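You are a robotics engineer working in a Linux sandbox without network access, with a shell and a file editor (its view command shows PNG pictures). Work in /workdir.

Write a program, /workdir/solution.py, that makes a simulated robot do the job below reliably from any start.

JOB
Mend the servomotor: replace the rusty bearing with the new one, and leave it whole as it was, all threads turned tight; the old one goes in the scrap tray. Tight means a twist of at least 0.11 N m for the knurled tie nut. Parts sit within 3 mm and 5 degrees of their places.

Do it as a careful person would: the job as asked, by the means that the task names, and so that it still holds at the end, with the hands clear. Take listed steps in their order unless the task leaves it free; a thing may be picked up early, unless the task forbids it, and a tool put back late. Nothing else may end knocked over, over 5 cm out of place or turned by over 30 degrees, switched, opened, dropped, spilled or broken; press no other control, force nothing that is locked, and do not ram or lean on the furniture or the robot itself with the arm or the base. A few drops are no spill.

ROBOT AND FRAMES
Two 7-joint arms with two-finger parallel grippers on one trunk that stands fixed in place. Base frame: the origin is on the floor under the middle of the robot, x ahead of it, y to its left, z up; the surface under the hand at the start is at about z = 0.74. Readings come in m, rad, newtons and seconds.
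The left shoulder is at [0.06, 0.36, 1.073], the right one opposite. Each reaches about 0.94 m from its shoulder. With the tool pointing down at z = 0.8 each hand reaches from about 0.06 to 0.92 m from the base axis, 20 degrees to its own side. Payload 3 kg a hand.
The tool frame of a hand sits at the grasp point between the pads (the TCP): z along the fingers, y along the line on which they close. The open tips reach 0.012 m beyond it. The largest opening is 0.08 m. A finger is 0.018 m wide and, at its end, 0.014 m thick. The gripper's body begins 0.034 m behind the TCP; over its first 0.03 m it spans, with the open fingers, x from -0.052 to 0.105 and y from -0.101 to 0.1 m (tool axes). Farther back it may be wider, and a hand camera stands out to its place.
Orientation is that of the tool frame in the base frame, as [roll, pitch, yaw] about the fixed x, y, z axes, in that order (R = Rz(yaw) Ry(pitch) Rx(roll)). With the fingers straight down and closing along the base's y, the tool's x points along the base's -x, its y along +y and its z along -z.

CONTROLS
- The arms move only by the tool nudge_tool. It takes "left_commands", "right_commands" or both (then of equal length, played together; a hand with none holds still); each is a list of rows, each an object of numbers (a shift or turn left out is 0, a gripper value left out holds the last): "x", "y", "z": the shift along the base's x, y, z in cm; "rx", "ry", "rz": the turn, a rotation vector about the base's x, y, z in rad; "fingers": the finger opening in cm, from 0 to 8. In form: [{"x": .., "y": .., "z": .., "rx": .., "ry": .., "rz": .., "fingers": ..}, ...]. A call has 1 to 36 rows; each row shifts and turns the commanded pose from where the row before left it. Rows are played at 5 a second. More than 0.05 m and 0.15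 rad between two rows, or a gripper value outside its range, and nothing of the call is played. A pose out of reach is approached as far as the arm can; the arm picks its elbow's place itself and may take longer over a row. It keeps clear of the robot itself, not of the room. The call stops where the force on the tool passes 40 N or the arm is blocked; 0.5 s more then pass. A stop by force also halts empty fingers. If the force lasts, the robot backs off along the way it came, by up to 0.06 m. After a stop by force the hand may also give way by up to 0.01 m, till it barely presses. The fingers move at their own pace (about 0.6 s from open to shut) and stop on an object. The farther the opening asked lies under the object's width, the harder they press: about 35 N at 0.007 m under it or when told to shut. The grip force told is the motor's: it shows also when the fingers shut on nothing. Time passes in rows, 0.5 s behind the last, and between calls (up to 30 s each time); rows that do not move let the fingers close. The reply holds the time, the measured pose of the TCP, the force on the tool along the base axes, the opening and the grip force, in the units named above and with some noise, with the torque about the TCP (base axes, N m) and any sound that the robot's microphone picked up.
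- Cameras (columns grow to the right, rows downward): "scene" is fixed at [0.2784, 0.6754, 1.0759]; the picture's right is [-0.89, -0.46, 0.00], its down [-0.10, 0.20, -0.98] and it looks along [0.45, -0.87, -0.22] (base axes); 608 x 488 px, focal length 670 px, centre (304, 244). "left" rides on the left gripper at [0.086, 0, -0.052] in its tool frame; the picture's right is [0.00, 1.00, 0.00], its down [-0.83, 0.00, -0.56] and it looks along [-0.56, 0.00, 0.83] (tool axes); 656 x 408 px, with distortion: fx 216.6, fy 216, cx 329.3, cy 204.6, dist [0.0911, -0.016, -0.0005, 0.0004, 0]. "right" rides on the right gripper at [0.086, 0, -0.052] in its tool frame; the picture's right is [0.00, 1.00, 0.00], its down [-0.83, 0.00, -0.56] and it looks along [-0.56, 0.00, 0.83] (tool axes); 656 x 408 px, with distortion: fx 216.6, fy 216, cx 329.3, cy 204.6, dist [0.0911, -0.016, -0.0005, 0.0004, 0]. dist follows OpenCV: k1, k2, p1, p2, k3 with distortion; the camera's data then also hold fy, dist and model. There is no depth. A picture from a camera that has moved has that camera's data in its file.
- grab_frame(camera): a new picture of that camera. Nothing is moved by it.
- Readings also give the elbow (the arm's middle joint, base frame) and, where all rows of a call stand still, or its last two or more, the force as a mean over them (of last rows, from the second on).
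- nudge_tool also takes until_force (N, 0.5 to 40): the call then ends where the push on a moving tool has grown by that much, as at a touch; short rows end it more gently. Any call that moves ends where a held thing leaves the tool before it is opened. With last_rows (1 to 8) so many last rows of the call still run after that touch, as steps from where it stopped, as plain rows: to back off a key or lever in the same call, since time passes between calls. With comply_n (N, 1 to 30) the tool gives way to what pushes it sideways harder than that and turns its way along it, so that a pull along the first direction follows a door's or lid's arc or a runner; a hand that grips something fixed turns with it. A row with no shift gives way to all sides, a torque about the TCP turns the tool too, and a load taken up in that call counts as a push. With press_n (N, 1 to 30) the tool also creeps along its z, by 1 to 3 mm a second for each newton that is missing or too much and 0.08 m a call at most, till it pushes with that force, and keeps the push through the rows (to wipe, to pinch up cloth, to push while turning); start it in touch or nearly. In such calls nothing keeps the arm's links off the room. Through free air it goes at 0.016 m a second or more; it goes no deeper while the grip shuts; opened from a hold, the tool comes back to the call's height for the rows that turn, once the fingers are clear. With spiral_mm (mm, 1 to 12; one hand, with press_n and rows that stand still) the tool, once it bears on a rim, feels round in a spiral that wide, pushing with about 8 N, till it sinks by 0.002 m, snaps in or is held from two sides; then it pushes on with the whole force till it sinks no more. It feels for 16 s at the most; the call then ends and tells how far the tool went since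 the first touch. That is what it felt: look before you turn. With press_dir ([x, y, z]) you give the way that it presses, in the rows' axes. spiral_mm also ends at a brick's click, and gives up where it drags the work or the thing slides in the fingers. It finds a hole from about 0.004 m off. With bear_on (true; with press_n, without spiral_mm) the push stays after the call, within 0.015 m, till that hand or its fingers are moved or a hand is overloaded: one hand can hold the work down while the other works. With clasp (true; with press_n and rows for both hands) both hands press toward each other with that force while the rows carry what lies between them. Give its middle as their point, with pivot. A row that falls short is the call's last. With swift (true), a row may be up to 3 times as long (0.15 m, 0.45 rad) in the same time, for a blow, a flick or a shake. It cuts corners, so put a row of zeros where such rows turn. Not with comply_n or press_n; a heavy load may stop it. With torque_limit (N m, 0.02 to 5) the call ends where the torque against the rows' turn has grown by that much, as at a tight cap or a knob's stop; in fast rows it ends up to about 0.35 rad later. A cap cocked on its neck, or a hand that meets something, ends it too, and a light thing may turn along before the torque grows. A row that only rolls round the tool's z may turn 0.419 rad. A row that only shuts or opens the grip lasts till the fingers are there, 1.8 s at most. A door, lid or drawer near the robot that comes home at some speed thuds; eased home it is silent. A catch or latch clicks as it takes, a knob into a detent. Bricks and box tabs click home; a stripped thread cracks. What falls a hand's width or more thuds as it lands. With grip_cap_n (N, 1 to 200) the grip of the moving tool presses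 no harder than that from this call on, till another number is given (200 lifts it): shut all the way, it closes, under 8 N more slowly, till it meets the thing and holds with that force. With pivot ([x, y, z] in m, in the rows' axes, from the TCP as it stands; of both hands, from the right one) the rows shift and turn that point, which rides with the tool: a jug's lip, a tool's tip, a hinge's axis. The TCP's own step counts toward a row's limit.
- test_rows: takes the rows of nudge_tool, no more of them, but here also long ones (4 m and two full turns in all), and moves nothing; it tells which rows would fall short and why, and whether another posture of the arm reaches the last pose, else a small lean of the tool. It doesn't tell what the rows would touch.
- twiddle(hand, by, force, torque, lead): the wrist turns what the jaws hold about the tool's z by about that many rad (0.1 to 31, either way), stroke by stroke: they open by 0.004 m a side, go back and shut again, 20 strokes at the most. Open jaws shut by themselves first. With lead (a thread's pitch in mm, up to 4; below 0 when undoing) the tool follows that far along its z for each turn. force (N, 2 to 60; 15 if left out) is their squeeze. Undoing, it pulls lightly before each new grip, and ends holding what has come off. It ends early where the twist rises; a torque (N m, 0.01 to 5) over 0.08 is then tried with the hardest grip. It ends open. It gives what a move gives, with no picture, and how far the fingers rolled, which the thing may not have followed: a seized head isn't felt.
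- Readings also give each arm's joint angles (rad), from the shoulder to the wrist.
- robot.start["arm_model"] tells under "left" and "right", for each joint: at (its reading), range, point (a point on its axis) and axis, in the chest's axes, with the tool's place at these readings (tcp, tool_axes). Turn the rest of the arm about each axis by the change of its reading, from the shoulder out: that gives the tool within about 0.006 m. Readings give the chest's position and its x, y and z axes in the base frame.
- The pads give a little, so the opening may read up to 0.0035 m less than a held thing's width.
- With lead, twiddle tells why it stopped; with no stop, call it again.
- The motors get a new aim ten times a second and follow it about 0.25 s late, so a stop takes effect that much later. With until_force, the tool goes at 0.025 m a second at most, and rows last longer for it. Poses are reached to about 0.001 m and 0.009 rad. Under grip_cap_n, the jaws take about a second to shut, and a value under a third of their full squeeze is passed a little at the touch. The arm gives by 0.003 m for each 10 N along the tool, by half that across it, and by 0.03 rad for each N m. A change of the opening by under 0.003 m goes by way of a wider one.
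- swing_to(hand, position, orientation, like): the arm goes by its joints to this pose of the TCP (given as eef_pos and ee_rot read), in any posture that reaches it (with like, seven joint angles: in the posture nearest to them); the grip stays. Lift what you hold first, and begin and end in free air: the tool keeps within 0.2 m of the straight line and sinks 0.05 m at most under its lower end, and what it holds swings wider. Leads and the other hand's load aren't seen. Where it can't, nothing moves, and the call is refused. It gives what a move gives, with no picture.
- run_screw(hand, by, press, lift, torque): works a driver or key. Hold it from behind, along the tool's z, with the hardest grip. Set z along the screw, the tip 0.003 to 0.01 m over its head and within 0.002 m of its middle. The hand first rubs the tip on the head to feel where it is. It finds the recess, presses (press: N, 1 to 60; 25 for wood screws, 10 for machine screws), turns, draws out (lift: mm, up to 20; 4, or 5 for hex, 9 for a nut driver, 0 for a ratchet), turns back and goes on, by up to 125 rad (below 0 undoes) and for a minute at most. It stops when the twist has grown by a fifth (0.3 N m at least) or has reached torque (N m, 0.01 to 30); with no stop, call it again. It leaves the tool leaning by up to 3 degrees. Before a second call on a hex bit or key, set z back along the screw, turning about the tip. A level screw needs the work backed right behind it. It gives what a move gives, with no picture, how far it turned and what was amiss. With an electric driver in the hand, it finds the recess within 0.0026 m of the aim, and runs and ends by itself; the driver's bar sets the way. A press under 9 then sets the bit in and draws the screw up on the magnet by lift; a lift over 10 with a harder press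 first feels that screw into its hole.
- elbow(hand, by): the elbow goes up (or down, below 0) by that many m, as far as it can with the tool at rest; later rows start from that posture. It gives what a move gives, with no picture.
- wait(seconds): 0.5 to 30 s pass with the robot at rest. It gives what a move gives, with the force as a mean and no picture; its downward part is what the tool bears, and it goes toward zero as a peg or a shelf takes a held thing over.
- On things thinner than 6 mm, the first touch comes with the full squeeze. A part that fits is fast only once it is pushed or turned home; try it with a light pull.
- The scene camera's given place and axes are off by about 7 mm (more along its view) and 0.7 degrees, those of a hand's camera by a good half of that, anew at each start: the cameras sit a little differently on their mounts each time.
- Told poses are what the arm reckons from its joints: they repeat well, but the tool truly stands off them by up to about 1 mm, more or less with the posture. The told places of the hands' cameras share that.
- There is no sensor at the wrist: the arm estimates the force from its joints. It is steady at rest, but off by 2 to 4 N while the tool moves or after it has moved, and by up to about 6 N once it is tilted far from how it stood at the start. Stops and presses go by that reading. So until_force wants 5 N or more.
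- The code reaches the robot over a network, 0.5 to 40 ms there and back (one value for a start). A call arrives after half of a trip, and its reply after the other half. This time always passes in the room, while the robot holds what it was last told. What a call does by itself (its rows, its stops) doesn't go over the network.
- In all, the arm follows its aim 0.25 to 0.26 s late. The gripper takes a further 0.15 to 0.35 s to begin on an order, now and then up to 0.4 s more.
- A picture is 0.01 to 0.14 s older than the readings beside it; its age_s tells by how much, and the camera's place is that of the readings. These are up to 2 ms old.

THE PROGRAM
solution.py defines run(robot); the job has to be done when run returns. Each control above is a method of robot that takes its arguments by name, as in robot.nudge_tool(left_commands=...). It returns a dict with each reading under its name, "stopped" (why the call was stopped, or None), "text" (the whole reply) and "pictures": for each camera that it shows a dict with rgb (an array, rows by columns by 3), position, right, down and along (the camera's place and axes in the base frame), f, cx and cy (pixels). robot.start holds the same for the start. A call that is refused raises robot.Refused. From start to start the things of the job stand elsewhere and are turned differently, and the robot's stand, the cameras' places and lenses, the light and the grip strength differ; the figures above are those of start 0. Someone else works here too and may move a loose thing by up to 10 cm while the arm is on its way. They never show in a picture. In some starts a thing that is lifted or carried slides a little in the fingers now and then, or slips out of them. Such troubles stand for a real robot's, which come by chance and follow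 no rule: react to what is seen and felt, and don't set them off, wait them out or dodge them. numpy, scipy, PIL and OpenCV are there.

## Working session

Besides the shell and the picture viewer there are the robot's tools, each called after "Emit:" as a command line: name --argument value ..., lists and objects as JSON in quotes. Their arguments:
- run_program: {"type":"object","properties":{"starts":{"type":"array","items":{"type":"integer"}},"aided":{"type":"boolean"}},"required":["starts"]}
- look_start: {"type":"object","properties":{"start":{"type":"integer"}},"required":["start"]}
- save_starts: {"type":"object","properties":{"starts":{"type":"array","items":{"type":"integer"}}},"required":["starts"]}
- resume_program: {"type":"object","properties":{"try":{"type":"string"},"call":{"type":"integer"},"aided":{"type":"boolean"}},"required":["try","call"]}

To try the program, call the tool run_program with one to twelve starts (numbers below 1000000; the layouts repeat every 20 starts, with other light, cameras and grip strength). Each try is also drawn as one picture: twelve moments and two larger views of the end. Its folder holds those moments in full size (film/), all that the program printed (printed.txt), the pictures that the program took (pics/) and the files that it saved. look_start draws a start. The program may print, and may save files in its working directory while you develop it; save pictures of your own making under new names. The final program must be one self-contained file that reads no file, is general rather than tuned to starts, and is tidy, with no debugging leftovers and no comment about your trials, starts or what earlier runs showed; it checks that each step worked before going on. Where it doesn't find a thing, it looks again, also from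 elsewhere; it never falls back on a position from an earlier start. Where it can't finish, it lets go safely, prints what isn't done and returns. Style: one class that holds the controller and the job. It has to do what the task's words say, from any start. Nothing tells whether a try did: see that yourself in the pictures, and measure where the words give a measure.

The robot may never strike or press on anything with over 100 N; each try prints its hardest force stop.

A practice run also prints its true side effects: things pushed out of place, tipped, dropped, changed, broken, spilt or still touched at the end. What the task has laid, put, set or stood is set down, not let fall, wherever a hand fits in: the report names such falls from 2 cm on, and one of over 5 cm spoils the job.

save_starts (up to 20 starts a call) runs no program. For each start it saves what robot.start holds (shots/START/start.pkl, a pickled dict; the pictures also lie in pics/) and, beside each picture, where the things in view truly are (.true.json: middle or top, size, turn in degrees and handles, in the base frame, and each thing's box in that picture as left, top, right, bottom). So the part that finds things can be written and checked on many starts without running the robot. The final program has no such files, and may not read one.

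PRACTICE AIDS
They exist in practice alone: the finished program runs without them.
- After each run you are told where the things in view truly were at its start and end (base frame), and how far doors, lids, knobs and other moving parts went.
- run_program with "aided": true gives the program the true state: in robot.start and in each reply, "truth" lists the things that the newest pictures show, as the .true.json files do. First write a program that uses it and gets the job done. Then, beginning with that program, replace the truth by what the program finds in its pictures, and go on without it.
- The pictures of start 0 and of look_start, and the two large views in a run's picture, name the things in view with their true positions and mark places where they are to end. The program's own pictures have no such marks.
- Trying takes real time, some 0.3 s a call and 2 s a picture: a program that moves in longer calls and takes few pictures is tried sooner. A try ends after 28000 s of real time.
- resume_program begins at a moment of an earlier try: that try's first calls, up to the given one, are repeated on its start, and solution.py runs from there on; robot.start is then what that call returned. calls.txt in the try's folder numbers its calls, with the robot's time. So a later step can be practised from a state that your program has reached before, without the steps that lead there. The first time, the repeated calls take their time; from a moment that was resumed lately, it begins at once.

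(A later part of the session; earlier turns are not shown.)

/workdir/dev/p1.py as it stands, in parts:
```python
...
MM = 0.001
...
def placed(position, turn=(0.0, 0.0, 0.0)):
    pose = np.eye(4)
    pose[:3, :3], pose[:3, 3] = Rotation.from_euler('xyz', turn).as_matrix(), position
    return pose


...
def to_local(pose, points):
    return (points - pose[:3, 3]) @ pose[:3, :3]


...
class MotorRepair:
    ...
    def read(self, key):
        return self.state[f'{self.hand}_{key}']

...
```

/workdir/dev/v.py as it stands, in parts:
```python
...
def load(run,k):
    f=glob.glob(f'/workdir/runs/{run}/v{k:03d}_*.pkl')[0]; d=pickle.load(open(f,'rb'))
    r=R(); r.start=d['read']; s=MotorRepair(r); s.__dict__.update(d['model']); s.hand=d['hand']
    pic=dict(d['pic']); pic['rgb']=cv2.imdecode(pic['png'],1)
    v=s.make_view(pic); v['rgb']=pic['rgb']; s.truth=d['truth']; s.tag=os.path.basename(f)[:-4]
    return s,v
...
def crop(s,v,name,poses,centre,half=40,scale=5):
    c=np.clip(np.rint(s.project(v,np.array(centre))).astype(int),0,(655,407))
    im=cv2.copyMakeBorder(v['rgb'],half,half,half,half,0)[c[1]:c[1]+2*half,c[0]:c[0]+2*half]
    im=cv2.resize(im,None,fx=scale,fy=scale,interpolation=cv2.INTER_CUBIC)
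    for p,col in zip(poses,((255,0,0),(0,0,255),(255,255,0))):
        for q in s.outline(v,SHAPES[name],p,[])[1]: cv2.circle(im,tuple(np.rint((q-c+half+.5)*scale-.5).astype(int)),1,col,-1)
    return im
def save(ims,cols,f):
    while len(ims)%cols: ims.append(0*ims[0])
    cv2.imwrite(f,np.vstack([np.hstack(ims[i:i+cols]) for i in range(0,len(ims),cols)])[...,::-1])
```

```bash
cd /workdir; cat dev/p3.py
```

```text
    # ---- Taking and placing parts

    def crowding(self, name, position, yaw, pitch, opening):
        """How close the fingers, the gripper and the camera come to other things in a pose; 0 with room to spare."""
        half = opening / 2 / MM
        fingers = [(x, side * (half + y), z) for side in (-1, 1) for x in (-9, 0, 9)
                   for z, thick in ((12, 14), (0, 17), (-15, 24), (-30, 28)) for y in (0, thick / 2, thick)]
        body = [(x, y, z) for x, z in ((-25, -34), (25, -34), (-52, -44), (-50, -100), (-50, -160))
                for y in range(-100, 101, 25)]
        camera = [(x, y, z) for x, z in ((55, -36), (76, -38), (97, -48)) for y in (-25, 0, 25)]
        points = to_world(hand_pose(position, yaw, pitch), np.array(fingers + body + camera) * MM)
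        lowest = points[:, 2].min()
        things = [([box for box in boxes if tilt(pose) > 0.1 or pose[2, 3] + box[6] * MM > lowest], pose)
                  for boxes, pose in self.things(name) + self.bumps if math.dist(pose[:2, 3], position[:2]) < 0.35]
        behind = np.max(points[:, 0] - 0.35 * (points[:, 2] - self.table)) - self.back()
        return np.sum(np.clip(1 - self.clearance(points, things) / 0.008, 0, None) ** 4) + 50 * max(0, behind)

    def easy_yaws(self, first, period):
        """The yaws that the wrist can take in steps from the first, each with a small cost for its awkwardness."""
        yaws = [wrap(first + turn, -1.3 * self.side) for turn in np.arange(0, 2 * math.pi - 0.01, period)]
        return [(yaw, 0.02 * (yaw + 0.2 * self.side) ** 2) for yaw in yaws if abs(yaw + 1.3 * self.side) < 2.4]

    def openings(self, name):
        width = 2 * self.extent(name)[0]
        return [(min(0.08, width + room), cost) for room, cost in ((0.013, 0.0), (0.007, 0.5))]

    def on_axis(self, name, pose):
        """Whether a part in this pose is upright on its own shaft or stud."""
        return np.linalg.norm(pose[:2, 3] - self.seat(name)[:2, 3]) < 0.003 and tilt(pose) < 0.3

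    def plan_grip(self, name, pose):
        """The grip with the most room and the fewest regrips to follow: position, yaw, pitch and opening."""
        axis, lying = pose[:3, 2], abs(pose[2, 2]) < 0.6
        middle = pose[:3, 3] + (0.0045 * axis if lying else GRIPS[name][0] * MM * UP)
        first = heading(pose) if name == 'cap' and not lying else math.atan2(axis[1], axis[0])
        on_motor = self.floor(middle) > self.table + 0.05
        options = []
        for yaw, yaw_cost in self.easy_yaws(first, math.pi / 2 if name == 'cap' else math.pi / 18):
            along, across = to_local(placed(0, (0, 0, yaw)), axis)[:2]
            steep = [STEEP] if math.cos(yaw) < -0.5 and not on_motor else []
            for pitch, offset, (opening, opening_cost) in itertools.product(
                    [0.0, 0.35, -0.35, *steep], (0.0, 0.005, -0.005), self.openings(name)):
                lean = abs(wrap(pitch - math.atan2(along, axis[2])))
                regrips = sum(lean > limit for limit in (UPRIGHT, math.pi / 4, 3 * math.pi / 4))
                cost = yaw_cost + opening_cost + 100 * across ** 2 + 2 * regrips + bool(pitch) + 2 * bool(offset)
                position = middle + offset * np.array([math.cos(yaw), math.sin(yaw), 0])
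                if not self.on_axis(name, pose):
                    lowest = TIPS * math.cos(pitch) + 0.009 * abs(math.sin(pitch))
                    position[2] = max(position[2], self.floor(position) + lowest + MM)
                    cost += 2000 * max(0, position[2] - pose[2, 3] - GRIPS[name][0] * MM - 0.004)
                options.append((cost, position, yaw, pitch, opening))
        options.sort(key=lambda option: option[0])
        choice = (math.inf,)
        for cost, *grip in options:
            if cost < choice[0]:
                choice = min(choice, (cost + self.crowding(name, *grip), *grip), key=lambda option: option[0])
        return choice[1:]

    def take_hold(self, name, pose):
        """Notes a part as held; the pads have centred and squared it."""
        self.held, self.grasp = name, np.linalg.inv(self.tool()) @ pose
        level = hand_pose(0, 0, self.lean())
        twist = math.pi / 2 * round(heading(level @ self.grasp) / (math.pi / 2))
        self.grasp = placed(self.grasp[:3, 3] * (1, 0, 1)) @ level.T @ placed(0, (0, 0, twist))
        self.fitted.discard(name)
        self.poses.pop(name, None)

    def lean(self):
        """The pitch of the hand at which the held part would be upright."""
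        return math.atan2(self.grasp[0, 2], -self.grasp[2, 2])

    def pick(self, name):
        """Finds a part, grips it and lifts it clear."""
        pose = self.find(name)
        position, yaw, pitch, opening = self.plan_grip(name, pose)
        if abs(self.read('grip_width') - opening) > 0.003:
            self.grip(opening)
        self.travel(np.r_[position[:2], self.aim[self.hand]['position'][2]], yaw, pitch)
        if not self.move(position, pace=0.005, until_force=10):
            if self.read('eef_pos')[2] > position[2] + 0.003:
                self.bumps += [([disc(8, -30, 0, 0, side * (opening / 2 / MM + 7))], placed(self.tool()[:3, 3], (0, 0, yaw)))
                               for side in (-1, 1)]
                raise RuntimeError(f'the fingers met something beside the {name}')
            self.height(self.read('eef_pos')[2] + 0.0005)
        for _ in range(3):
            excess = self.grip(0) - GRIPS[name][1] * MM
            if abs(excess) < 0.003:
                break
            self.grip(opening)
            self.height(self.aim[self.hand]['position'][2] + math.copysign(MM, excess), pace=MM, until_force=8)
        else:
            self.lose(name)
            raise RuntimeError(f'the fingers do not close on the {name}')
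        self.take_hold(name, pose)
        self.bumps = []
        z = self.aim[self.hand]['position'][2]
        if not self.height(z + 0.012, pace=0.004, until_force=30 if name == 'pulley' else 15):
            self.held, self.poses[name] = None, pose
            raise RuntimeError(f'the {name} does not come free')
        self.rise(pace=0.015)

    def fetch(self, name, goal):
        """Picks a part up, and sets it down on the mat until it is upright in a hand that reaches the goal."""
        for _ in range(6):
            self.pick(name)
            if abs(self.lean()) < UPRIGHT and self.reaches(self.hand, goal):
                return
            self.lay_on_mat()
        raise RuntimeError(f'the {name} does not stay upright')

    def hand_position(self, middle, yaw, pitch):
        """Where the tool is when the middle of the held part is at this place."""
        return middle - hand_pose(0, yaw, pitch)[:3, :3] @ self.grasp[:3, 3]

    def plan_release(self, middle, yaws):
        """The yaw, pitch and opening with the most room for letting the held part go at this place."""
        pitch = float(np.clip(wrap(self.lean(), 0, math.pi / 2), -LEAN, LEAN))
        pitch *= abs(pitch) > 0.06
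        return min((yaw_cost + opening_cost + self.crowding(self.held, self.hand_position(middle, yaw, pitch), yaw, pitch, opening),
                    yaw, pitch, opening) for yaw, yaw_cost in yaws for opening, opening_cost in self.openings(self.held))[1:]

    def bring(self, furniture, place, clear, yaws):
        """Carries the held part to this clear height over a place on the furniture, looking at both on arrival.

        Returns where the tool has to go for the middle of the part to be at the place, and the opening to let go with.
        """
        for _ in range(4):
            middle = to_world(self.poses[furniture], place)
            yaw, pitch, opening = self.plan_release(middle, yaws())
            self.travel(self.hand_position(middle, yaw, pitch) + UP * (clear + 0.013), yaw, pitch)
            view = self.look()
            self.see_grasp(view)
            if self.track(view, furniture):
                middle = to_world(self.poses[furniture], place)
                yaw, pitch, opening = self.plan_release(middle, [min(yaws(), key=lambda option: abs(option[0] - yaw))])
                goal = self.hand_position(middle, yaw, pitch)
                self.move(goal + UP * (clear + 0.005), yaw, pitch, pace=0.01)
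                return goal, opening
        raise RuntimeError(f'the {furniture} does not stay in place')

    def let_go(self, opening):
        """Opens the fingers and rises a little."""
        name, pose, self.held = self.held, self.where(self.held), None
        self.poses[name] = pose
        self.grip(opening)
        self.height(self.aim[self.hand]['position'][2] + 0.035, pace=0.015, rest=1)

    def lower(self, goal, opening):
        """Lowers the held part until it stands, and lets it go."""
        name = self.held
        self.height(goal[2] + 0.006, pace=0.005, until_force=7) and self.height(goal[2] - 0.006, pace=0.002, until_force=6)
        if self.read('eef_pos')[2] > goal[2] + 0.009:
            self.bumps.append(([disc(15, -30, 0)], placed(self.where(name)[:3, 3])))
            raise RuntimeError(f'something is in the way of the {name}')
        self.let_go(opening)

    def set_down(self, furniture, spot):
        """Stands the held part on the board or in the tray, and sees that it is there."""
        name, height = self.held, self.extent(self.held)[1]
        place = np.r_[spot, SHAPES[furniture][0][6]] * MM + UP * height
        period = math.pi / 2 if name == 'cap' else math.pi / 18
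        self.lower(*self.bring(furniture, place, 0.02, lambda: self.easy_yaws(heading(self.poses[furniture]), period)))
        view = self.look()
        pose = placed(np.r_[self.poses[name][:2, 3], self.table + place[2]], (0, 0, heading(self.poses[name])))
        start = self.scan([view], SHAPES[name], pose, grid(0.004, 0.0005), self.things(name))[0]
        self.poses[name], score = self.match([view], name, start, (0.002, 0.002, 0, 0, 0, 0.05))
        if score < 0.55:
            raise RuntimeError(f'the {name} is not where it was set down')

    def park(self):
        """Stands the held part on its spot of the board, or on the mat if that is taken or out of reach."""
        name = self.held
        spot = to_world(self.poses['board'], np.r_[PARKING.get(name, (0, 0)), 20] * MM)
        free = self.clearance(spot, self.things(*FURNITURE) + self.bumps) > self.extent(name)[0] + 0.01
        if name in PARKING and free and self.reaches(self.hand, spot) and abs(self.lean()) < UPRIGHT:
            self.set_down('board', PARKING[name])
        else:
            self.lay_on_mat()
            self.find(name)

    def lay_on_mat(self):
        """Sets the held part on the freest patch of mat: as near to upright as it gets, else with its top toward the robot."""
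        name, (radius, height) = self.held, self.extent(self.held)
        spots = np.array([(x, y, self.table + 0.005) for x in np.arange(0.42, 0.61, 0.03) for y in np.arange(-0.2, 0.21, 0.025)])
        room = np.minimum(self.clearance(spots, self.things() + self.bumps), 0.1) - 0.1 * np.abs(spots[:, 1])
        quarters = round(self.lean() / (math.pi / 2))
        middle = np.r_[spots[room.argmax(), :2], self.table + (radius if quarters % 2 else height)]
        yaws = [(-3.0 * self.side * (quarters < 0), 0)] if quarters % 2 else self.easy_yaws(0, math.pi / 6)
        yaw, pitch, opening = self.plan_release(middle, yaws)
        self.travel(self.hand_position(middle, yaw, pitch) + UP * 0.045, yaw, pitch)
        self.see_grasp(self.look())
        self.lower(self.hand_position(middle, yaw, pitch), opening)
        self.lose(name)

    def slip_on(self, name):
        """Brings a part over its shaft or stud and slides it down, feeling for the hole if it meets the tip."""
        self.fetch(name, self.seat(name)[:3, 3])
        place = np.array(SEATS[name]) * MM + UP * THREAD * (name in NUTS)
        clear = (STUD_TOP if name in NUTS else SHAFT_TOP) - place[2] + self.extent(name)[1]
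        if name == 'cap':
            twist = heading(hand_pose(0, 0, self.lean()) @ self.grasp)
            yaws = lambda: self.easy_yaws(heading(self.poses['stand']) - twist, math.pi)
        else:
            yaws = lambda: self.easy_yaws(heading(self.poses['stand']), math.pi / 12)
        goal, opening = self.bring('stand', place, clear, yaws)
        slack = 0.0018 if name in NUTS else {'cap': 0.003, 'pulley': 0.011}.get(name, 0.007)
        for _ in range(3):
            self.height(goal[2] - 0.005, pace=0.003, until_force=7)
            if self.read('eef_pos')[2] < goal[2] + slack:
                return goal, opening
            self.move(press_n=8, spiral_mm=3, press_dir=[0, 0, -1], rest=2)
            self.aim[self.hand]['position'] = self.tool()[:3, 3]
        raise RuntimeError(f'the {name} does not slide on')

    def confirm_seated(self, name):
        """Sees from above that a part is at its place on the motor."""
        view = self.look()
        self.track(view, 'stand')
        pose, score = self.match([view], name, self.seat(name), (0.0003, 0.0003, 0.001))
        if score < 0.5 or pose[2, 3] > self.seat(name)[2, 3] + 0.0025:
            self.lose(name)
            raise RuntimeError(f'the {name} is not seen at its place')
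        del self.poses[name]
        self.fitted.add(name)

    # ---- The nuts

    def regrip_nut(self, name, yaw, force):
        """Opens the fingers, winds the wrist to a yaw and grips the nut on its stud again."""
        self.grip(0.024)
        self.trim()
        self.move(yaw=yaw, pitch=0.0)
        self.trim()
        self.move(self.seat(name)[:3, 3] + UP * 0.011)
        if abs(self.grip(0, force) - GRIPS[name][1] * MM) > 0.003:
            self.lose(name)
            raise RuntimeError(f'the {name} is not on its stud')

    def straddle_nut(self, name):
        """Lowers the open fingers round a nut on its stud."""
        self.find(name)
        self.grip(0.024)
        if not self.move(self.seat(name)[:3, 3] + UP * 0.011, pace=0.005, until_force=10):
            raise RuntimeError(f'the fingers met something beside the {name}')

    def unscrew(self, name):
        """Turns a nut stroke by stroke until a light pull lifts it off its stud."""
        self.straddle_nut(name)
        low, high = self.wrist_span()
        for _ in range(15):
            self.regrip_nut(name, low, 200)
            self.height(self.aim[self.hand]['position'][2] + 0.0006, yaw=high)
            self.undone[name] += high - low
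            if self.undone[name] > THREAD_TURN:
                z, loose = self.aim[self.hand]['position'][2], shifted(self.seat(name), UP * THREAD)
                if self.height(z + 0.008, pace=0.002, until_force=7):
                    self.take_hold(name, shifted(loose, UP * 0.008))
                    self.height(self.table + HIGH, pace=0.02)
                    return
                self.height(z)
        raise RuntimeError(f'the {name} does not come off')

    def screw_down(self, name):
        """Runs a nut that stands loose on its stud down to the cap, and turns it tight."""
        low, high = self.wrist_span()
        for stroke in range(27):
            self.regrip_nut(name, high, 12)
            if stroke % 9 < 2:
                self.move(yaw=low, press_n=4)
            else:
                self.height(self.aim[self.hand]['position'][2] - 0.0006, yaw=low)
            if stroke % 9 == 8:
                self.regrip_nut(name, (low + high) / 2, 200)
                self.call('twiddle', hand=self.hand, by=9.0, force=30, torque=0.12, lead=0.8)
                self.resync()
                if 'rose' in str(self.state['stopped']):
                    self.regrip_nut(name, (low + high) / 2 + 0.6, 26)
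                    self.move(yaw=(low + high) / 2 - 0.6)
                    return
        raise RuntimeError(f'the {name} does not come tight')

    # ---- The job

    def take_off(self, name):
        """Takes a part off the motor and parks it."""
        if name not in self.fitted:
            self.find(name)
            if not self.lies_on(name, 'stand'):
                return
        if name in NUTS and self.on_axis(name, self.where(name)):
            self.unscrew(name)
        else:
            self.pick(name)
        self.park()

    def scrap(self, name):
        """Takes a part off the motor and lays it in the tray."""
        beyond_fingers = self.bumps and name in self.poses and self.lies_on(name, 'tray')
        if not beyond_fingers:
            self.fetch(name, self.poses['tray'][:3, 3])
            self.set_down('tray', (0, 0))

    def put_on(self, name):
        """Puts a part on the shaft; the pulley is pushed until it has snapped home."""
        goal, opening = self.slip_on(name)
        if name == 'pulley':
            self.height(goal[2] - 0.008, pace=0.002, until_force=16)
        self.let_go(opening)
        if name == 'pulley' and self.touch_pulley(14) > self.table + MOTOR_TOP + 0.002:
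            raise RuntimeError('the pulley is not home')
        self.confirm_seated(name)

    def screw_on(self, name):
        """Puts a nut on its stud and turns it tight."""
        if name in self.lost:
            self.find(name)
        if self.on_axis(name, self.where(name)):
            self.straddle_nut(name)
        else:
            self.slip_on(name)
            self.poses[name], self.held = self.where(name), None
        self.screw_down(name)
        self.grip(0.024)
        self.height(self.table + HIGH - 0.005, pace=0.015, rest=1)
        self.confirm_seated(name)

    def make_safe(self):
        """After a mishap: rises clear, and puts down what the hand holds."""
        if not self.held:
            self.grip(min(0.08, self.read('grip_width') + 0.008))
        self.rise(pace=0.02)
        if self.held:
            self.park()

    def carry_out(self, step, *arguments):
        """Runs a step, and starts it afresh when one of its checks fails. Returns whether it was done."""
        for attempt in range(TRIES):
            try:
                if attempt:
                    self.make_safe()
                step(*arguments)
                return True
            except (RuntimeError, self.robot.Refused) as trouble:
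                print(f'{trouble} at {self.state["time"]:.0f} s')
        return False

    def run(self):
        steps = [('find the motor, the board and the tray', self.set_up),
                 *((f'take off the {name}', self.take_off, name) for name in ('pulley', *NUTS, 'cap', 'spacer')),
                 ('scrap the rusty bearing', self.scrap, 'rusty bearing'),
                 *((f'put on the {name}', self.put_on, name) for name in ('new bearing', 'spacer', 'cap')),
                 *((f'screw on the {name}', self.screw_on, name) for name in NUTS),
                 ('put on the pulley', self.put_on, 'pulley')]
        while steps and self.carry_out(*steps[0][1:]):
            del steps[0]
        if steps:
            self.carry_out(self.make_safe)
        self.carry_out(self.withdraw)
        print('Not done: ' + '; '.join(step[0] for step in steps) if steps else 'The servomotor is mended.')


def run(robot):
    MotorRepair(robot).run()
```

```bash
cd /workdir; cat dev/debug.py dev/drops.py dev/mk.sh dev/ed.py dev/v.py dev/lg.sh dev/sum.py dev/resume.py; ls runs | tail -30
```

```text
import pickle, traceback, sys
LOG = open('log.txt', 'w')
def log(*a): print(*a, file=LOG, flush=True)
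WORD={'stand':'stand','board':'board','tray':'tray','pulley':'pulley','first nut':'nut','second nut':'nut','cap':'cap','spacer':'spacer','rusty bearing':'rusty','new bearing':'new bearing'}
np.set_printoptions(suppress=True)
def brief(p): return f'{(p[:3,3]*1000).round(1)} h={math.degrees(math.atan2(p[1,2],p[0,2])-math.pi/2 if abs(p[2,2])<.5 else heading(p)):.0f} t={math.degrees(tilt(p)):.0f}'
class Debug(MotorRepair):
    n = 0; truth = []
    def call(s, control, **k):
        who = sys._getframe(1)
        while who.f_code.co_name in ('move', 'height', 'grip', 'travel', 'call', 'rise'): who = who.f_back
        try: super().call(control, **k)
        finally:
            L = s.state; T = s.tool()
            extra = [l[:170] for l in L['text'].split('\n') if not l.startswith(('left', 'right', 'chest', 'time', 'truth', 'stop'))]
            nuts = [t for t in L.get('truth') or [] if 'nut' in t['name'] and np.linalg.norm(t['centre'] - T[:3, 3]) < 0.02]
            if nuts: extra.append(f"nut {nuts[0]['yaw']} {nuts[0]['centre'][2]} {nuts[0]['tilt']}"); s.nut = nuts[0]['yaw']
            if any('crack' in x for x in extra): print('CRACK', L['time'])
            log(f"{who.f_code.co_name} { {a:b for a,b in k.items() if 'commands' not in a} or ''} t={L['time']} p={(T[:3,3]*1000).round(1)} e={((T[:3,3]-s.aim[s.hand]['position'])*1000).round(1)} yaw={math.degrees(heading(T)):.0f} pitch={math.degrees(math.atan2(T[2,0],-T[2,2])):.0f} F={s.read('force')} w={s.read('grip_width')} g={s.read('grasp_force')} q7={s.read('joint angles')[6]} {str(L['stopped'] or '')[:130]} {extra or ''}")
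    def look(s):
        tag = sys._getframe(1).f_code.co_name
        r = s.robot.grab_frame(camera=s.hand); pic = dict(r['pictures'][s.hand]); s.trim(); view = s.make_view(pic)
        pic['png'] = cv2.imencode('.png', pic.pop('rgb'))[1]
        s.truth = [t for t in r.get('truth') or [] if 'centre' in t]
        model = {k: getattr(s, k) for k in ('table', 'mount', 'mat', 'poses', 'fitted', 'lost', 'held', 'grasp', 'bumps', 'undone', 'hand')}
        pickle.dump(dict(pic=pic, hand=s.hand, read={k: v for k, v in s.state.items() if k not in ('pictures', 'truth')}, truth=s.truth, model=model), open(f'v{s.n:03d}_{tag}.pkl', 'wb'))
        log(f'LOOK v{s.n:03d}_{tag}'); s.n += 1
        return view
    def versus(s, name, p):
        c = [t for t in s.truth if WORD[name] in t['name']]
        if not c: return ''
        t = min(c, key=lambda t: np.linalg.norm(t['centre'] - p[:3, 3]))
        return f"err={((p[:3,3]-t['centre'])*1000).round(1)} true yaw={t['yaw']} tilt={t['tilt']}"
    def match(s, view, name, pose, spread, **k):
        p, q = super().match(view, name, pose, spread, **k); who = sys._getframe(1).f_code.co_name
        if who == '<genexpr>': who = sys._getframe(2).f_code.co_name
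        if who == 'best': who = sys._getframe(3).f_code.co_name
        if who not in ('spot_part', 'spot_leaning') and (who != 'spot_on_motor' or q > .4): log(f'   MATCH {who} {name} q={q:.2f}', brief(p), s.versus(name, p))
        return p, q
    def spot_part(s, view, name, near):
        r = super().spot_part(view, name, near)
        for p, q in r[:3]: log(f'   SPOT {name} q={q:.2f}', brief(p), s.versus(name, p))
        return r
    def spot_furniture(s, view, name):
        p, q = super().spot_furniture(view, name); log(f'   FURN {name} q={q:.2f}', p is not None and (brief(p), s.versus(name, p))); return p, q
    def calibrate(s, views, pose):
        p, q = super().calibrate(views, pose); log(f'   CAL q={q:.2f}', brief(p), s.versus('stand', p), (s.mount[s.hand]*1000).round(1)); return p, q
    def see_grasp(s, view):
        old, lean = s.grasp.copy(), s.lean(); super().see_grasp(view); d = (s.grasp - old)[2, 3]*1000
        log(f'   GRASP {s.held} {(s.grasp[:3,3]*1000).round(1)} slid={d:.1f} lean={math.degrees(s.lean()):.0f}', s.versus(s.held, s.where(s.held)))
        if abs(d) > 1.6 or abs(s.lean() - lean) > 0.06: print(f'slid {s.held} {d:.1f} {math.degrees(s.lean() - lean):.0f}')
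    def plan_grip(s, name, pose):
        r = super().plan_grip(name, pose); log(f'   PLAN {name}', (r[0]*1000).round(1), np.degrees(r[1:3]).round(), round(r[3], 3), 'crowd', round(s.crowding(name, *r), 2)); return r
    def search(s, name, wanted):
        log('## search', name); r = super().search(name, wanted); log('## FOUND', name, brief(r), s.versus(name, r)); return r
    def examine(s, name, pose):
        p, q = super().examine(name, pose); log(f'## EXAM {name} q={q:.2f}', brief(p), s.versus(name, p)); return p, q
    nut = None
    def screw_down(s, name):
        first = s.nut; super().screw_down(name)
        if first is not None: print('beyond', wrap(first - s.nut, 0, 360), end='; ')
    def carry_out(s, step, *a):
        log('## STEP', step.__name__, *a)
        def logged(*a):
            try: step(*a)
            except (RuntimeError, s.robot.Refused) as e: log('## TROUBLE', e); raise
        return super().carry_out(logged, *a)

def run(robot):
    job = Debug(robot)
    try: job.run()
    except Exception: print(traceback.format_exc()[-900:])
    print('t', job.state['time'], 'looks', job.n)


import random
class Dropper(Debug):
    """Practice only: lets the held part fall at a random row of a carry."""
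    chance = 0.45; drops = 0; armed = False; most = 6
    def take_hold(s, name, pose):
        super().take_hold(name, pose)
        if not hasattr(s, 'rng'): s.rng = random.Random(int(s.robot.start['pictures']['scene']['rgb'].sum()) + SEED)
        s.armed = s.drops < s.most and s.rng.random() < s.chance * (0.3 if s.last == name else 1)
        s.fuse = s.rng.randint(1, 13); s.last = name
    last = None
    def call(s, control, **k):
        key = f'{s.hand}_commands'
        if s.armed and s.held and control == 'nudge_tool' and len(k) == 1:
            rows = k[key]; moving = [r for r in rows if 'x' in r]
            if s.fuse < len(moving):
                rows = [dict(r) for r in rows[:s.fuse + 3]]; rows[max(0, s.fuse - 1)]['fingers'] = min(8, 100 * s.read('grip_width') + 1.0)
                s.armed = False; s.drops += 1; log('## DROP', s.held, s.fuse)
                s.robot.nudge_tool(**{key: rows})
                return super().call(control, **{key: [{'fingers': 0}]})
            s.fuse -= len(moving)
        super().call(control, **k)

SEED = 2
def run(robot):
    import builtins
    real = builtins.print
    def quiet(*a, **k):
        if 'file' in k or not str(a[0]).startswith(('slid', 'beyond')) and 'slipped' not in str(a[0]): real(*a, **k)
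    globals()['print'] = quiet
    job = Dropper(robot)
    try: job.run()
    except Exception: print(traceback.format_exc()[-900:])
    print('t', job.state['time'], 'looks', job.n, 'drops', job.drops)
#!/bin/sh
cd /workdir; cat dev/p1.py dev/p2.py dev/p3.py "$@" > solution.py; python -m py_compile solution.py && wc -l solution.py
def sub(f,a,b):
    t=open(f).read(); assert t.count(a)==1,(f,a[:60],t.count(a)); open(f,'w').write(t.replace(a,b))
def swap(f,first,nxt,new):
    """replaces from 'def first(' up to 'def nxt(' (or a marker, or the end)"""
    t=open(f).read(); i=t.index(f'    def {first}(')
    j=len(t) if nxt is None else t.index(nxt if nxt.startswith(' ') else f'    def {nxt}(',i)
    open(f,'w').write(t[:i]+new+t[j:])
p1,p2,p3,dbg='/workdir/dev/p1.py','/workdir/dev/p2.py','/workdir/dev/p3.py','/workdir/dev/debug.py'
# helpers on saved views of debug runs
import pickle,glob,sys,os
src=''.join(open(f'/workdir/dev/{p}.py').read() for p in ('p1','p2','p3'))
exec(src)
WORD={'stand':'stand','board':'board','tray':'tray','pulley':'pulley','first nut':'nut','second nut':'nut','cap':'cap','spacer':'spacer','rusty bearing':'rusty','new bearing':'new bearing'}
class R:
    class Refused(Exception): pass
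def load(run,k):
    f=glob.glob(f'/workdir/runs/{run}/v{k:03d}_*.pkl')[0]; d=pickle.load(open(f,'rb'))
    r=R(); r.start=d['read']; s=MotorRepair(r); s.__dict__.update(d['model']); s.hand=d['hand']
    pic=dict(d['pic']); pic['rgb']=cv2.imdecode(pic['png'],1)
    v=s.make_view(pic); v['rgb']=pic['rgb']; s.truth=d['truth']; s.tag=os.path.basename(f)[:-4]
    return s,v
def truth(s,name,near):
    c=[t for t in s.truth if WORD[name] in t['name']]
    return min(c,key=lambda t:np.linalg.norm(t['centre']-near)) if c else None
def brief(p): return f'{(p[:3,3]*1000).round(1)} axis={p[:3,2].round(2)}'
def crop(s,v,name,poses,centre,half=40,scale=5):
    c=np.clip(np.rint(s.project(v,np.array(centre))).astype(int),0,(655,407))
    im=cv2.copyMakeBorder(v['rgb'],half,half,half,half,0)[c[1]:c[1]+2*half,c[0]:c[0]+2*half]
    im=cv2.resize(im,None,fx=scale,fy=scale,interpolation=cv2.INTER_CUBIC)
    for p,col in zip(poses,((255,0,0),(0,0,255),(255,255,0))):
        for q in s.outline(v,SHAPES[name],p,[])[1]: cv2.circle(im,tuple(np.rint((q-c+half+.5)*scale-.5).astype(int)),1,col,-1)
    return im
def save(ims,cols,f):
    while len(ims)%cols: ims.append(0*ims[0])
    cv2.imwrite(f,np.vstack([np.hstack(ims[i:i+cols]) for i in range(0,len(ims),cols)])[...,::-1])
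#!/bin/sh
# lg.sh RUN ranges
sed -n "$2" /workdir/runs/$1/log.txt | sed "s/grip_cap_n/cap/; s/ g=[-0-9.]*//; s/'until_force': //; s/{'cap': 200} //; s/stopped in row \([0-9]*\) ([a-z]* hand): /STOP\1 /; s/the force on the tool changed by as much as was asked.*one/touch/; s/true //; s/  */ /g" | cut -c1-${3:-190}
import sys,glob,re
for d in sorted(glob.glob(f'runs/{sys.argv[1]}_start*')):
    if len(sys.argv)>2 and d.split('start')[1] not in sys.argv[2:]: continue
    print('==',d); look=0; n=0
    for i,l in enumerate(open(d+'/log.txt'),1):
        if l.startswith('LOOK'): look=l.split()[1][:4]; n+=1
        if l.startswith('## search'): n=0
        if l.startswith('## DROP'): print(f' L{i} {look}',l[3:].strip())
        if l.startswith('## EXAM'): print(f'    L{i} {look} n={n}',re.sub(r'\s+',' ',l[8:].strip()).replace('true ',''))
        if l.startswith('## TROUBLE') and 'slipped' not in l: print(f'    L{i} {look} !!',l[11:].strip())
# usage: resume.py RUNDIR VIEWNUMBER snippetfile  -> writes solution.py, prints the call to resume at
import sys,glob,pickle,base64
run,k,snip=sys.argv[1],int(sys.argv[2]),sys.argv[3]
d=pickle.load(open(glob.glob(f'runs/{run}/v{k:03d}_*.pkl')[0],'rb')); m=d['model']; m['hand']=d['hand']
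grabs=[int(l.split()[0]) for l in open(f'runs/{run}/calls.txt') if 'grab_frame' in l]
src=''.join(open(f'dev/{p}.py').read() for p in ('p1','p2','p3','debug'))
body=''.join('        '+l for l in open(snip))
src+=f'''
import base64
def run(robot):
    s = Debug(robot); s.__dict__.update(pickle.loads(base64.b64decode({base64.b64encode(pickle.dumps(m))!r})))
    try:
{body}
    except Exception: print(traceback.format_exc()[-900:])
    print('t', s.state['time'], 'looks', s.n)
'''
open('solution.py','w').write(src); compile(src,'s','exec'); print('call',grabs[k]-1,'held',m['held'])
019_start1
019_start10
019_start11
019_start2
019_start4
019_start5
019_start6
019_start7
019_start8
019_start9
020_start12
020_start13
020_start14
020_start15
020_start16
020_start17
020_start18
020_start19
020_start2
020_start3
021_start4
022_start0
022_start1
022_start14
022_start17
022_start4
022_start5
022_start6
022_start7
022_start9
```

```bash
cd /workdir; sed -n 312,328p dev/p1.py; python dev/sum.py 022 1 6 14 4 9 | cut -c1-190
```

```text
    @staticmethod
    def nearest_edges(view, pixels, normals, reach):
        """For each pixel, the best edge within reach along its normal, and how distinct it is."""
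        steps = np.arange(-reach - 1, reach + 1.01, 0.5)
        line = (pixels[:, None] + normals[:, None] * steps[:, None]).astype(np.float32)
        aside = (normals[:, None, ::-1] * (1, -1)).astype(np.float32)
        profile = np.mean([cv2.remap(view['image'], line + k * aside, None, cv2.INTER_LINEAR,
                                     borderMode=cv2.BORDER_REPLICATE) for k in (-1, 0, 1)], 0)
        slope = np.linalg.norm(profile[:, 2:] - profile[:, :-2], axis=2) / (profile.mean((1, 2))[:, None] + 30)
        before, peak, after = slope[:, :-2], slope[:, 1:-1], slope[:, 2:]
        merit = np.sqrt(peak) * (peak > before) * (peak >= after) * np.exp(-(steps[2:-2] / reach) ** 2)
        best = np.arange(len(pixels)), merit.argmax(1)
        fraction = np.clip((after - before)[best] / ((2 * peak - before - after)[best] + 1e-6), -1, 1)
        shift = steps[2:-2][best[1]] + 0.25 * fraction
        return pixels + normals * shift[:, None], (merit[best] > 0) * np.clip((peak[best] - 0.025) / 0.08, 0, 1)

== runs/022_start1
 L132 v016 DROP first nut 3
    L165 v019 n=3 first nut q=0.78 [553.5 -39.1 748.7] h=-167 t=87 err=[ 0.5 -0.1 0.7] yaw=-167.0 tilt=90
 L275 v026 DROP spacer 0
    L316 v030 n=4 spacer q=0.68 [598. -98.1 765.8] h=-224 t=97 err=[ 19. 13.9 -39.2] yaw=-61.0 tilt=180
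    L345 v033 n=2 spacer q=0.73 [598. -97.8 765.7] h=-226 t=93 err=[ 19. 14.2 -39.3] yaw=-61.0 tilt=180
    L352 v033 !! the fingers met something beside the spacer
    L383 v036 n=2 spacer q=0.69 [597.8 -97.7 766.6] h=-225 t=93 err=[ 18.8 14.3 -38.4] yaw=-61.0 tilt=180
    L411 v039 n=2 spacer q=0.69 [597.6 -97.9 766.7] h=-224 t=94 err=[ 18.6 14.1 -38.3] yaw=-61.0 tilt=180
    L416 v039 !! the fingers met something beside the spacer
    L446 v042 n=2 spacer q=0.69 [598. -97.8 766.6] h=-225 t=94 err=[ 19. 14.2 -38.4] yaw=-61.0 tilt=180
    L474 v045 n=2 spacer q=0.68 [597.7 -97.8 767. ] h=-224 t=94 err=[ 18.7 14.2 -38. ] yaw=-61.0 tilt=180
    L480 v045 !! the fingers met something beside the spacer
    L511 v048 n=2 spacer q=0.68 [597.1 -97.1 767.3] h=-225 t=94 err=[ 18.1 14.9 -37.7] yaw=-61.0 tilt=180
    L539 v051 n=2 spacer q=0.59 [595.3 -97.7 771.4] h=-224 t=104 err=[ 16.3 14.3 -33.6] yaw=-61.0 tilt=180
    L546 v051 !! the fingers met something beside the spacer
== runs/022_start14
 L133 v016 DROP first nut 7
    L166 v019 n=3 first nut q=0.78 [624.6 310.1 758.8] h=-0 t=0 err=[1.6 0.1 0.8] yaw=-169.0 tilt=0
 L224 v020 DROP second nut 3
    L257 v023 n=3 second nut q=0.84 [642.4 184.8 749.6] h=-0 t=1 err=[ 1.4 -0.2 0.6] yaw=-167.0 tilt=0
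 L274 v024 DROP cap 0
    L306 v027 n=3 cap q=0.79 [729.4 285. 759.9] h=101 t=0 err=[ 0.4 0. -0.1] yaw=-79.0 tilt=0
 L350 v031 DROP rusty bearing 6
    L383 v034 n=3 rusty bearing q=0.82 [ 641.3 -126.4 744. ] h=0 t=1 err=[ 0.3 -1.4 1. ] yaw=-114.0 tilt=0
    L455 v040 n=3 new bearing q=0.57 [691.6 593.1 750.8] h=68 t=84
    L512 v046 n=9 new bearing q=0.54 [591.2 87.3 813. ] h=-192 t=91 err=[ -28.8 -151.7 55. ] yaw=-73.0 tilt=0
    L547 v049 n=12 new bearing q=0.65 [587.3 109.2 773.2] h=17 t=54 err=[ -32.7 -129.8 15.2] yaw=-73.0 tilt=0
    L554 v049 !! the fingers met something beside the new bearing
    L589 v052 n=2 new bearing q=0.70 [587. 108.4 772.5] h=17 t=54 err=[ -33. -130.6 14.5] yaw=-73.0 tilt=0
    L596 v052 !! the fingers met something beside the new bearing
    L630 v055 n=2 new bearing q=0.71 [586.4 108.9 772.8] h=16 t=53 err=[ -33.6 -130.1 14.8] yaw=-73.0 tilt=0
    L637 v055 !! the fingers met something beside the new bearing
    L672 v058 n=2 new bearing q=0.72 [586.3 109.1 772.9] h=16 t=54 err=[ -33.7 -129.9 14.9] yaw=-73.0 tilt=0
    L679 v058 !! the fingers met something beside the new bearing
== runs/022_start4
 L133 v016 DROP first nut 0
    L167 v019 n=3 first nut q=0.79 [671.3 180.3 757.5] h=-0 t=0 err=[-0.7 0.3 -0.5] yaw=167.0 tilt=0
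 L231 v021 DROP second nut 0
    L265 v024 n=3 second nut q=0.77 [726.4 184.3 757.7] h=0 t=0 err=[-0.6 0.3 -0.3] yaw=160.0 tilt=0
 L306 v028 DROP spacer 3
    L346 v031 n=3 spacer q=0.71 [ 607.5 -117.1 815.5] h=47 t=4 err=[-0.5 -0.1 -0.5] yaw=-133.0 tilt=0
 L360 v032 DROP spacer 1
    L393 v035 n=3 spacer q=0.80 [619.4 -47.4 757.9] h=0 t=2 err=[-0.6 0.6 -1.1] yaw=97.0 tilt=180
 L435 v039 DROP rusty bearing 0
    L468 v042 n=3 rusty bearing q=0.85 [ 633.9 -196. 742.7] h=0 t=1 err=[ 0.9 0. -0.3] yaw=-131.0 tilt=0
    L473 v042 !! the fingers met something beside the rusty bearing
    L488 v043 !! the fingers met something beside the rusty bearing
    L502 v044 !! the fingers met something beside the rusty bearing
    L515 v045 !! the fingers met something beside the rusty bearing
== runs/022_start6
 L226 v022 DROP cap 3
    L263 v025 n=3 cap q=0.77 [606.6 103.4 811.3] h=131 t=0 err=[-0.4 0.4 -1.7] yaw=-49.0 tilt=0
 L301 v029 DROP spacer 4
    L333 v032 n=3 spacer q=0.85 [575.2 241.3 741.7] h=0 t=1 err=[ 0.2 0.3 -1.3] yaw=-33.0 tilt=0
 L379 v036 DROP new bearing 1
    L413 v039 n=3 new bearing q=0.68 [615. 262.2 745. ] h=-164 t=63 err=[ 2. 2.2 -5. ] yaw=-86.0 tilt=43
 L423 v039 DROP new bearing 0
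    L461 v042 n=3 new bearing q=0.48 [612.1 127.3 812.3] h=-227 t=96 err=[ 94.1 -1253.7 801.3] yaw=142.0 tilt=90
    L494 v045 n=6 new bearing q=0.55 [607. 95.1 808.7] h=-0 t=47 err=[ 89. -1285.9 797.7] yaw=142.0 tilt=90
    L532 v048 n=9 new bearing q=0.74 [578.5 138. 764.9] h=41 t=103 err=[ 60.5 -1243. 753.9] yaw=142.0 tilt=90
    L548 v048 !! the fingers do not close on the new bearing
    L575 v050 n=2 new bearing q=0.67 [580. 139.1 766.6] h=40 t=89 err=[ 62. -1241.9 755.6] yaw=142.0 tilt=90
    L592 v050 !! the fingers do not close on the new bearing
    L622 v052 n=2 new bearing q=0.69 [581.7 140.3 766.3] h=40 t=89 err=[ 63.7 -1240.7 755.3] yaw=142.0 tilt=90
    L629 v052 !! the fingers met something beside the new bearing
== runs/022_start9
 L63 v013 DROP pulley 4
    L94 v016 n=3 pulley q=0.78 [561.4 136. 748.7] h=0 t=2 err=[ 0.4 -1. -0.3] yaw=-96.0 tilt=0
 L153 v017 DROP first nut 4
    L186 v020 n=3 first nut q=0.83 [561.2 81.4 749.1] h=0 t=0 err=[ 0.2 -0.6 0.1] yaw=-100.0 tilt=0
 L276 v025 DROP cap 0
    L310 v028 n=3 cap q=0.76 [640.8 228.9 758.8] h=68 t=0 err=[ 0.8 -0.1 -1.2] yaw=-111.0 tilt=0
 L326 v029 DROP spacer 0
    L362 v032 n=3 spacer q=0.81 [554.6 33.3 758.1] h=-0 t=2 err=[ 0.6 -0.7 -0.9] yaw=-87.0 tilt=0
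    L373 v033 !! the fingers met something beside the spacer
    L394 v035 !! the fingers met something beside the spacer
    L413 v037 !! the fingers met something beside the spacer
    L429 v039 !! the fingers met something beside the spacer
```

View /workdir/start0/pics/000_scene.png

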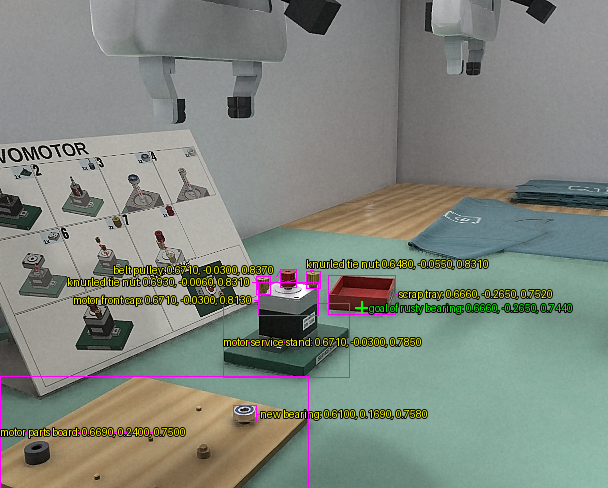

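```bash
cd /workdir; cat > dev/t1.py <<'E'
exec(open('dev/v.py').read())
ims=[]
for run,ks,c in (('022_start1',(29,30,28),(598,-98,780)),('022_start14',(48,49,47),(587,109,780)),('022_start6',(47,48,46),(578,138,780))):
    for k in ks:
        s,v=load(run,k)
        st=s.poses['stand']
        print(run,k,(to_local(st,np.array(c)*MM)/MM).round(1))
        ims.append(crop(s,v,'spacer',[placed(np.array(c)*MM)],np.array(c)*MM,half=60,scale=4))
save(ims,3,'/tmp/a.png')
E
python dev/t1.py
```

```text
022_start1 29 [44.8  5.9 39.7]
022_start1 30 [44.8  5.9 39.7]
022_start1 28 [44.8  5.9 39.7]
022_start14 48 [28.4  2.8 39.4]
022_start14 49 [28.4  2.8 39.4]
022_start14 47 [28.4  2.8 39.4]
022_start6 47 [44.6 -0.1 40.5]
022_start6 48 [44.6 -0.1 40.5]
022_start6 46 [44.6 -0.1 40.5]
```

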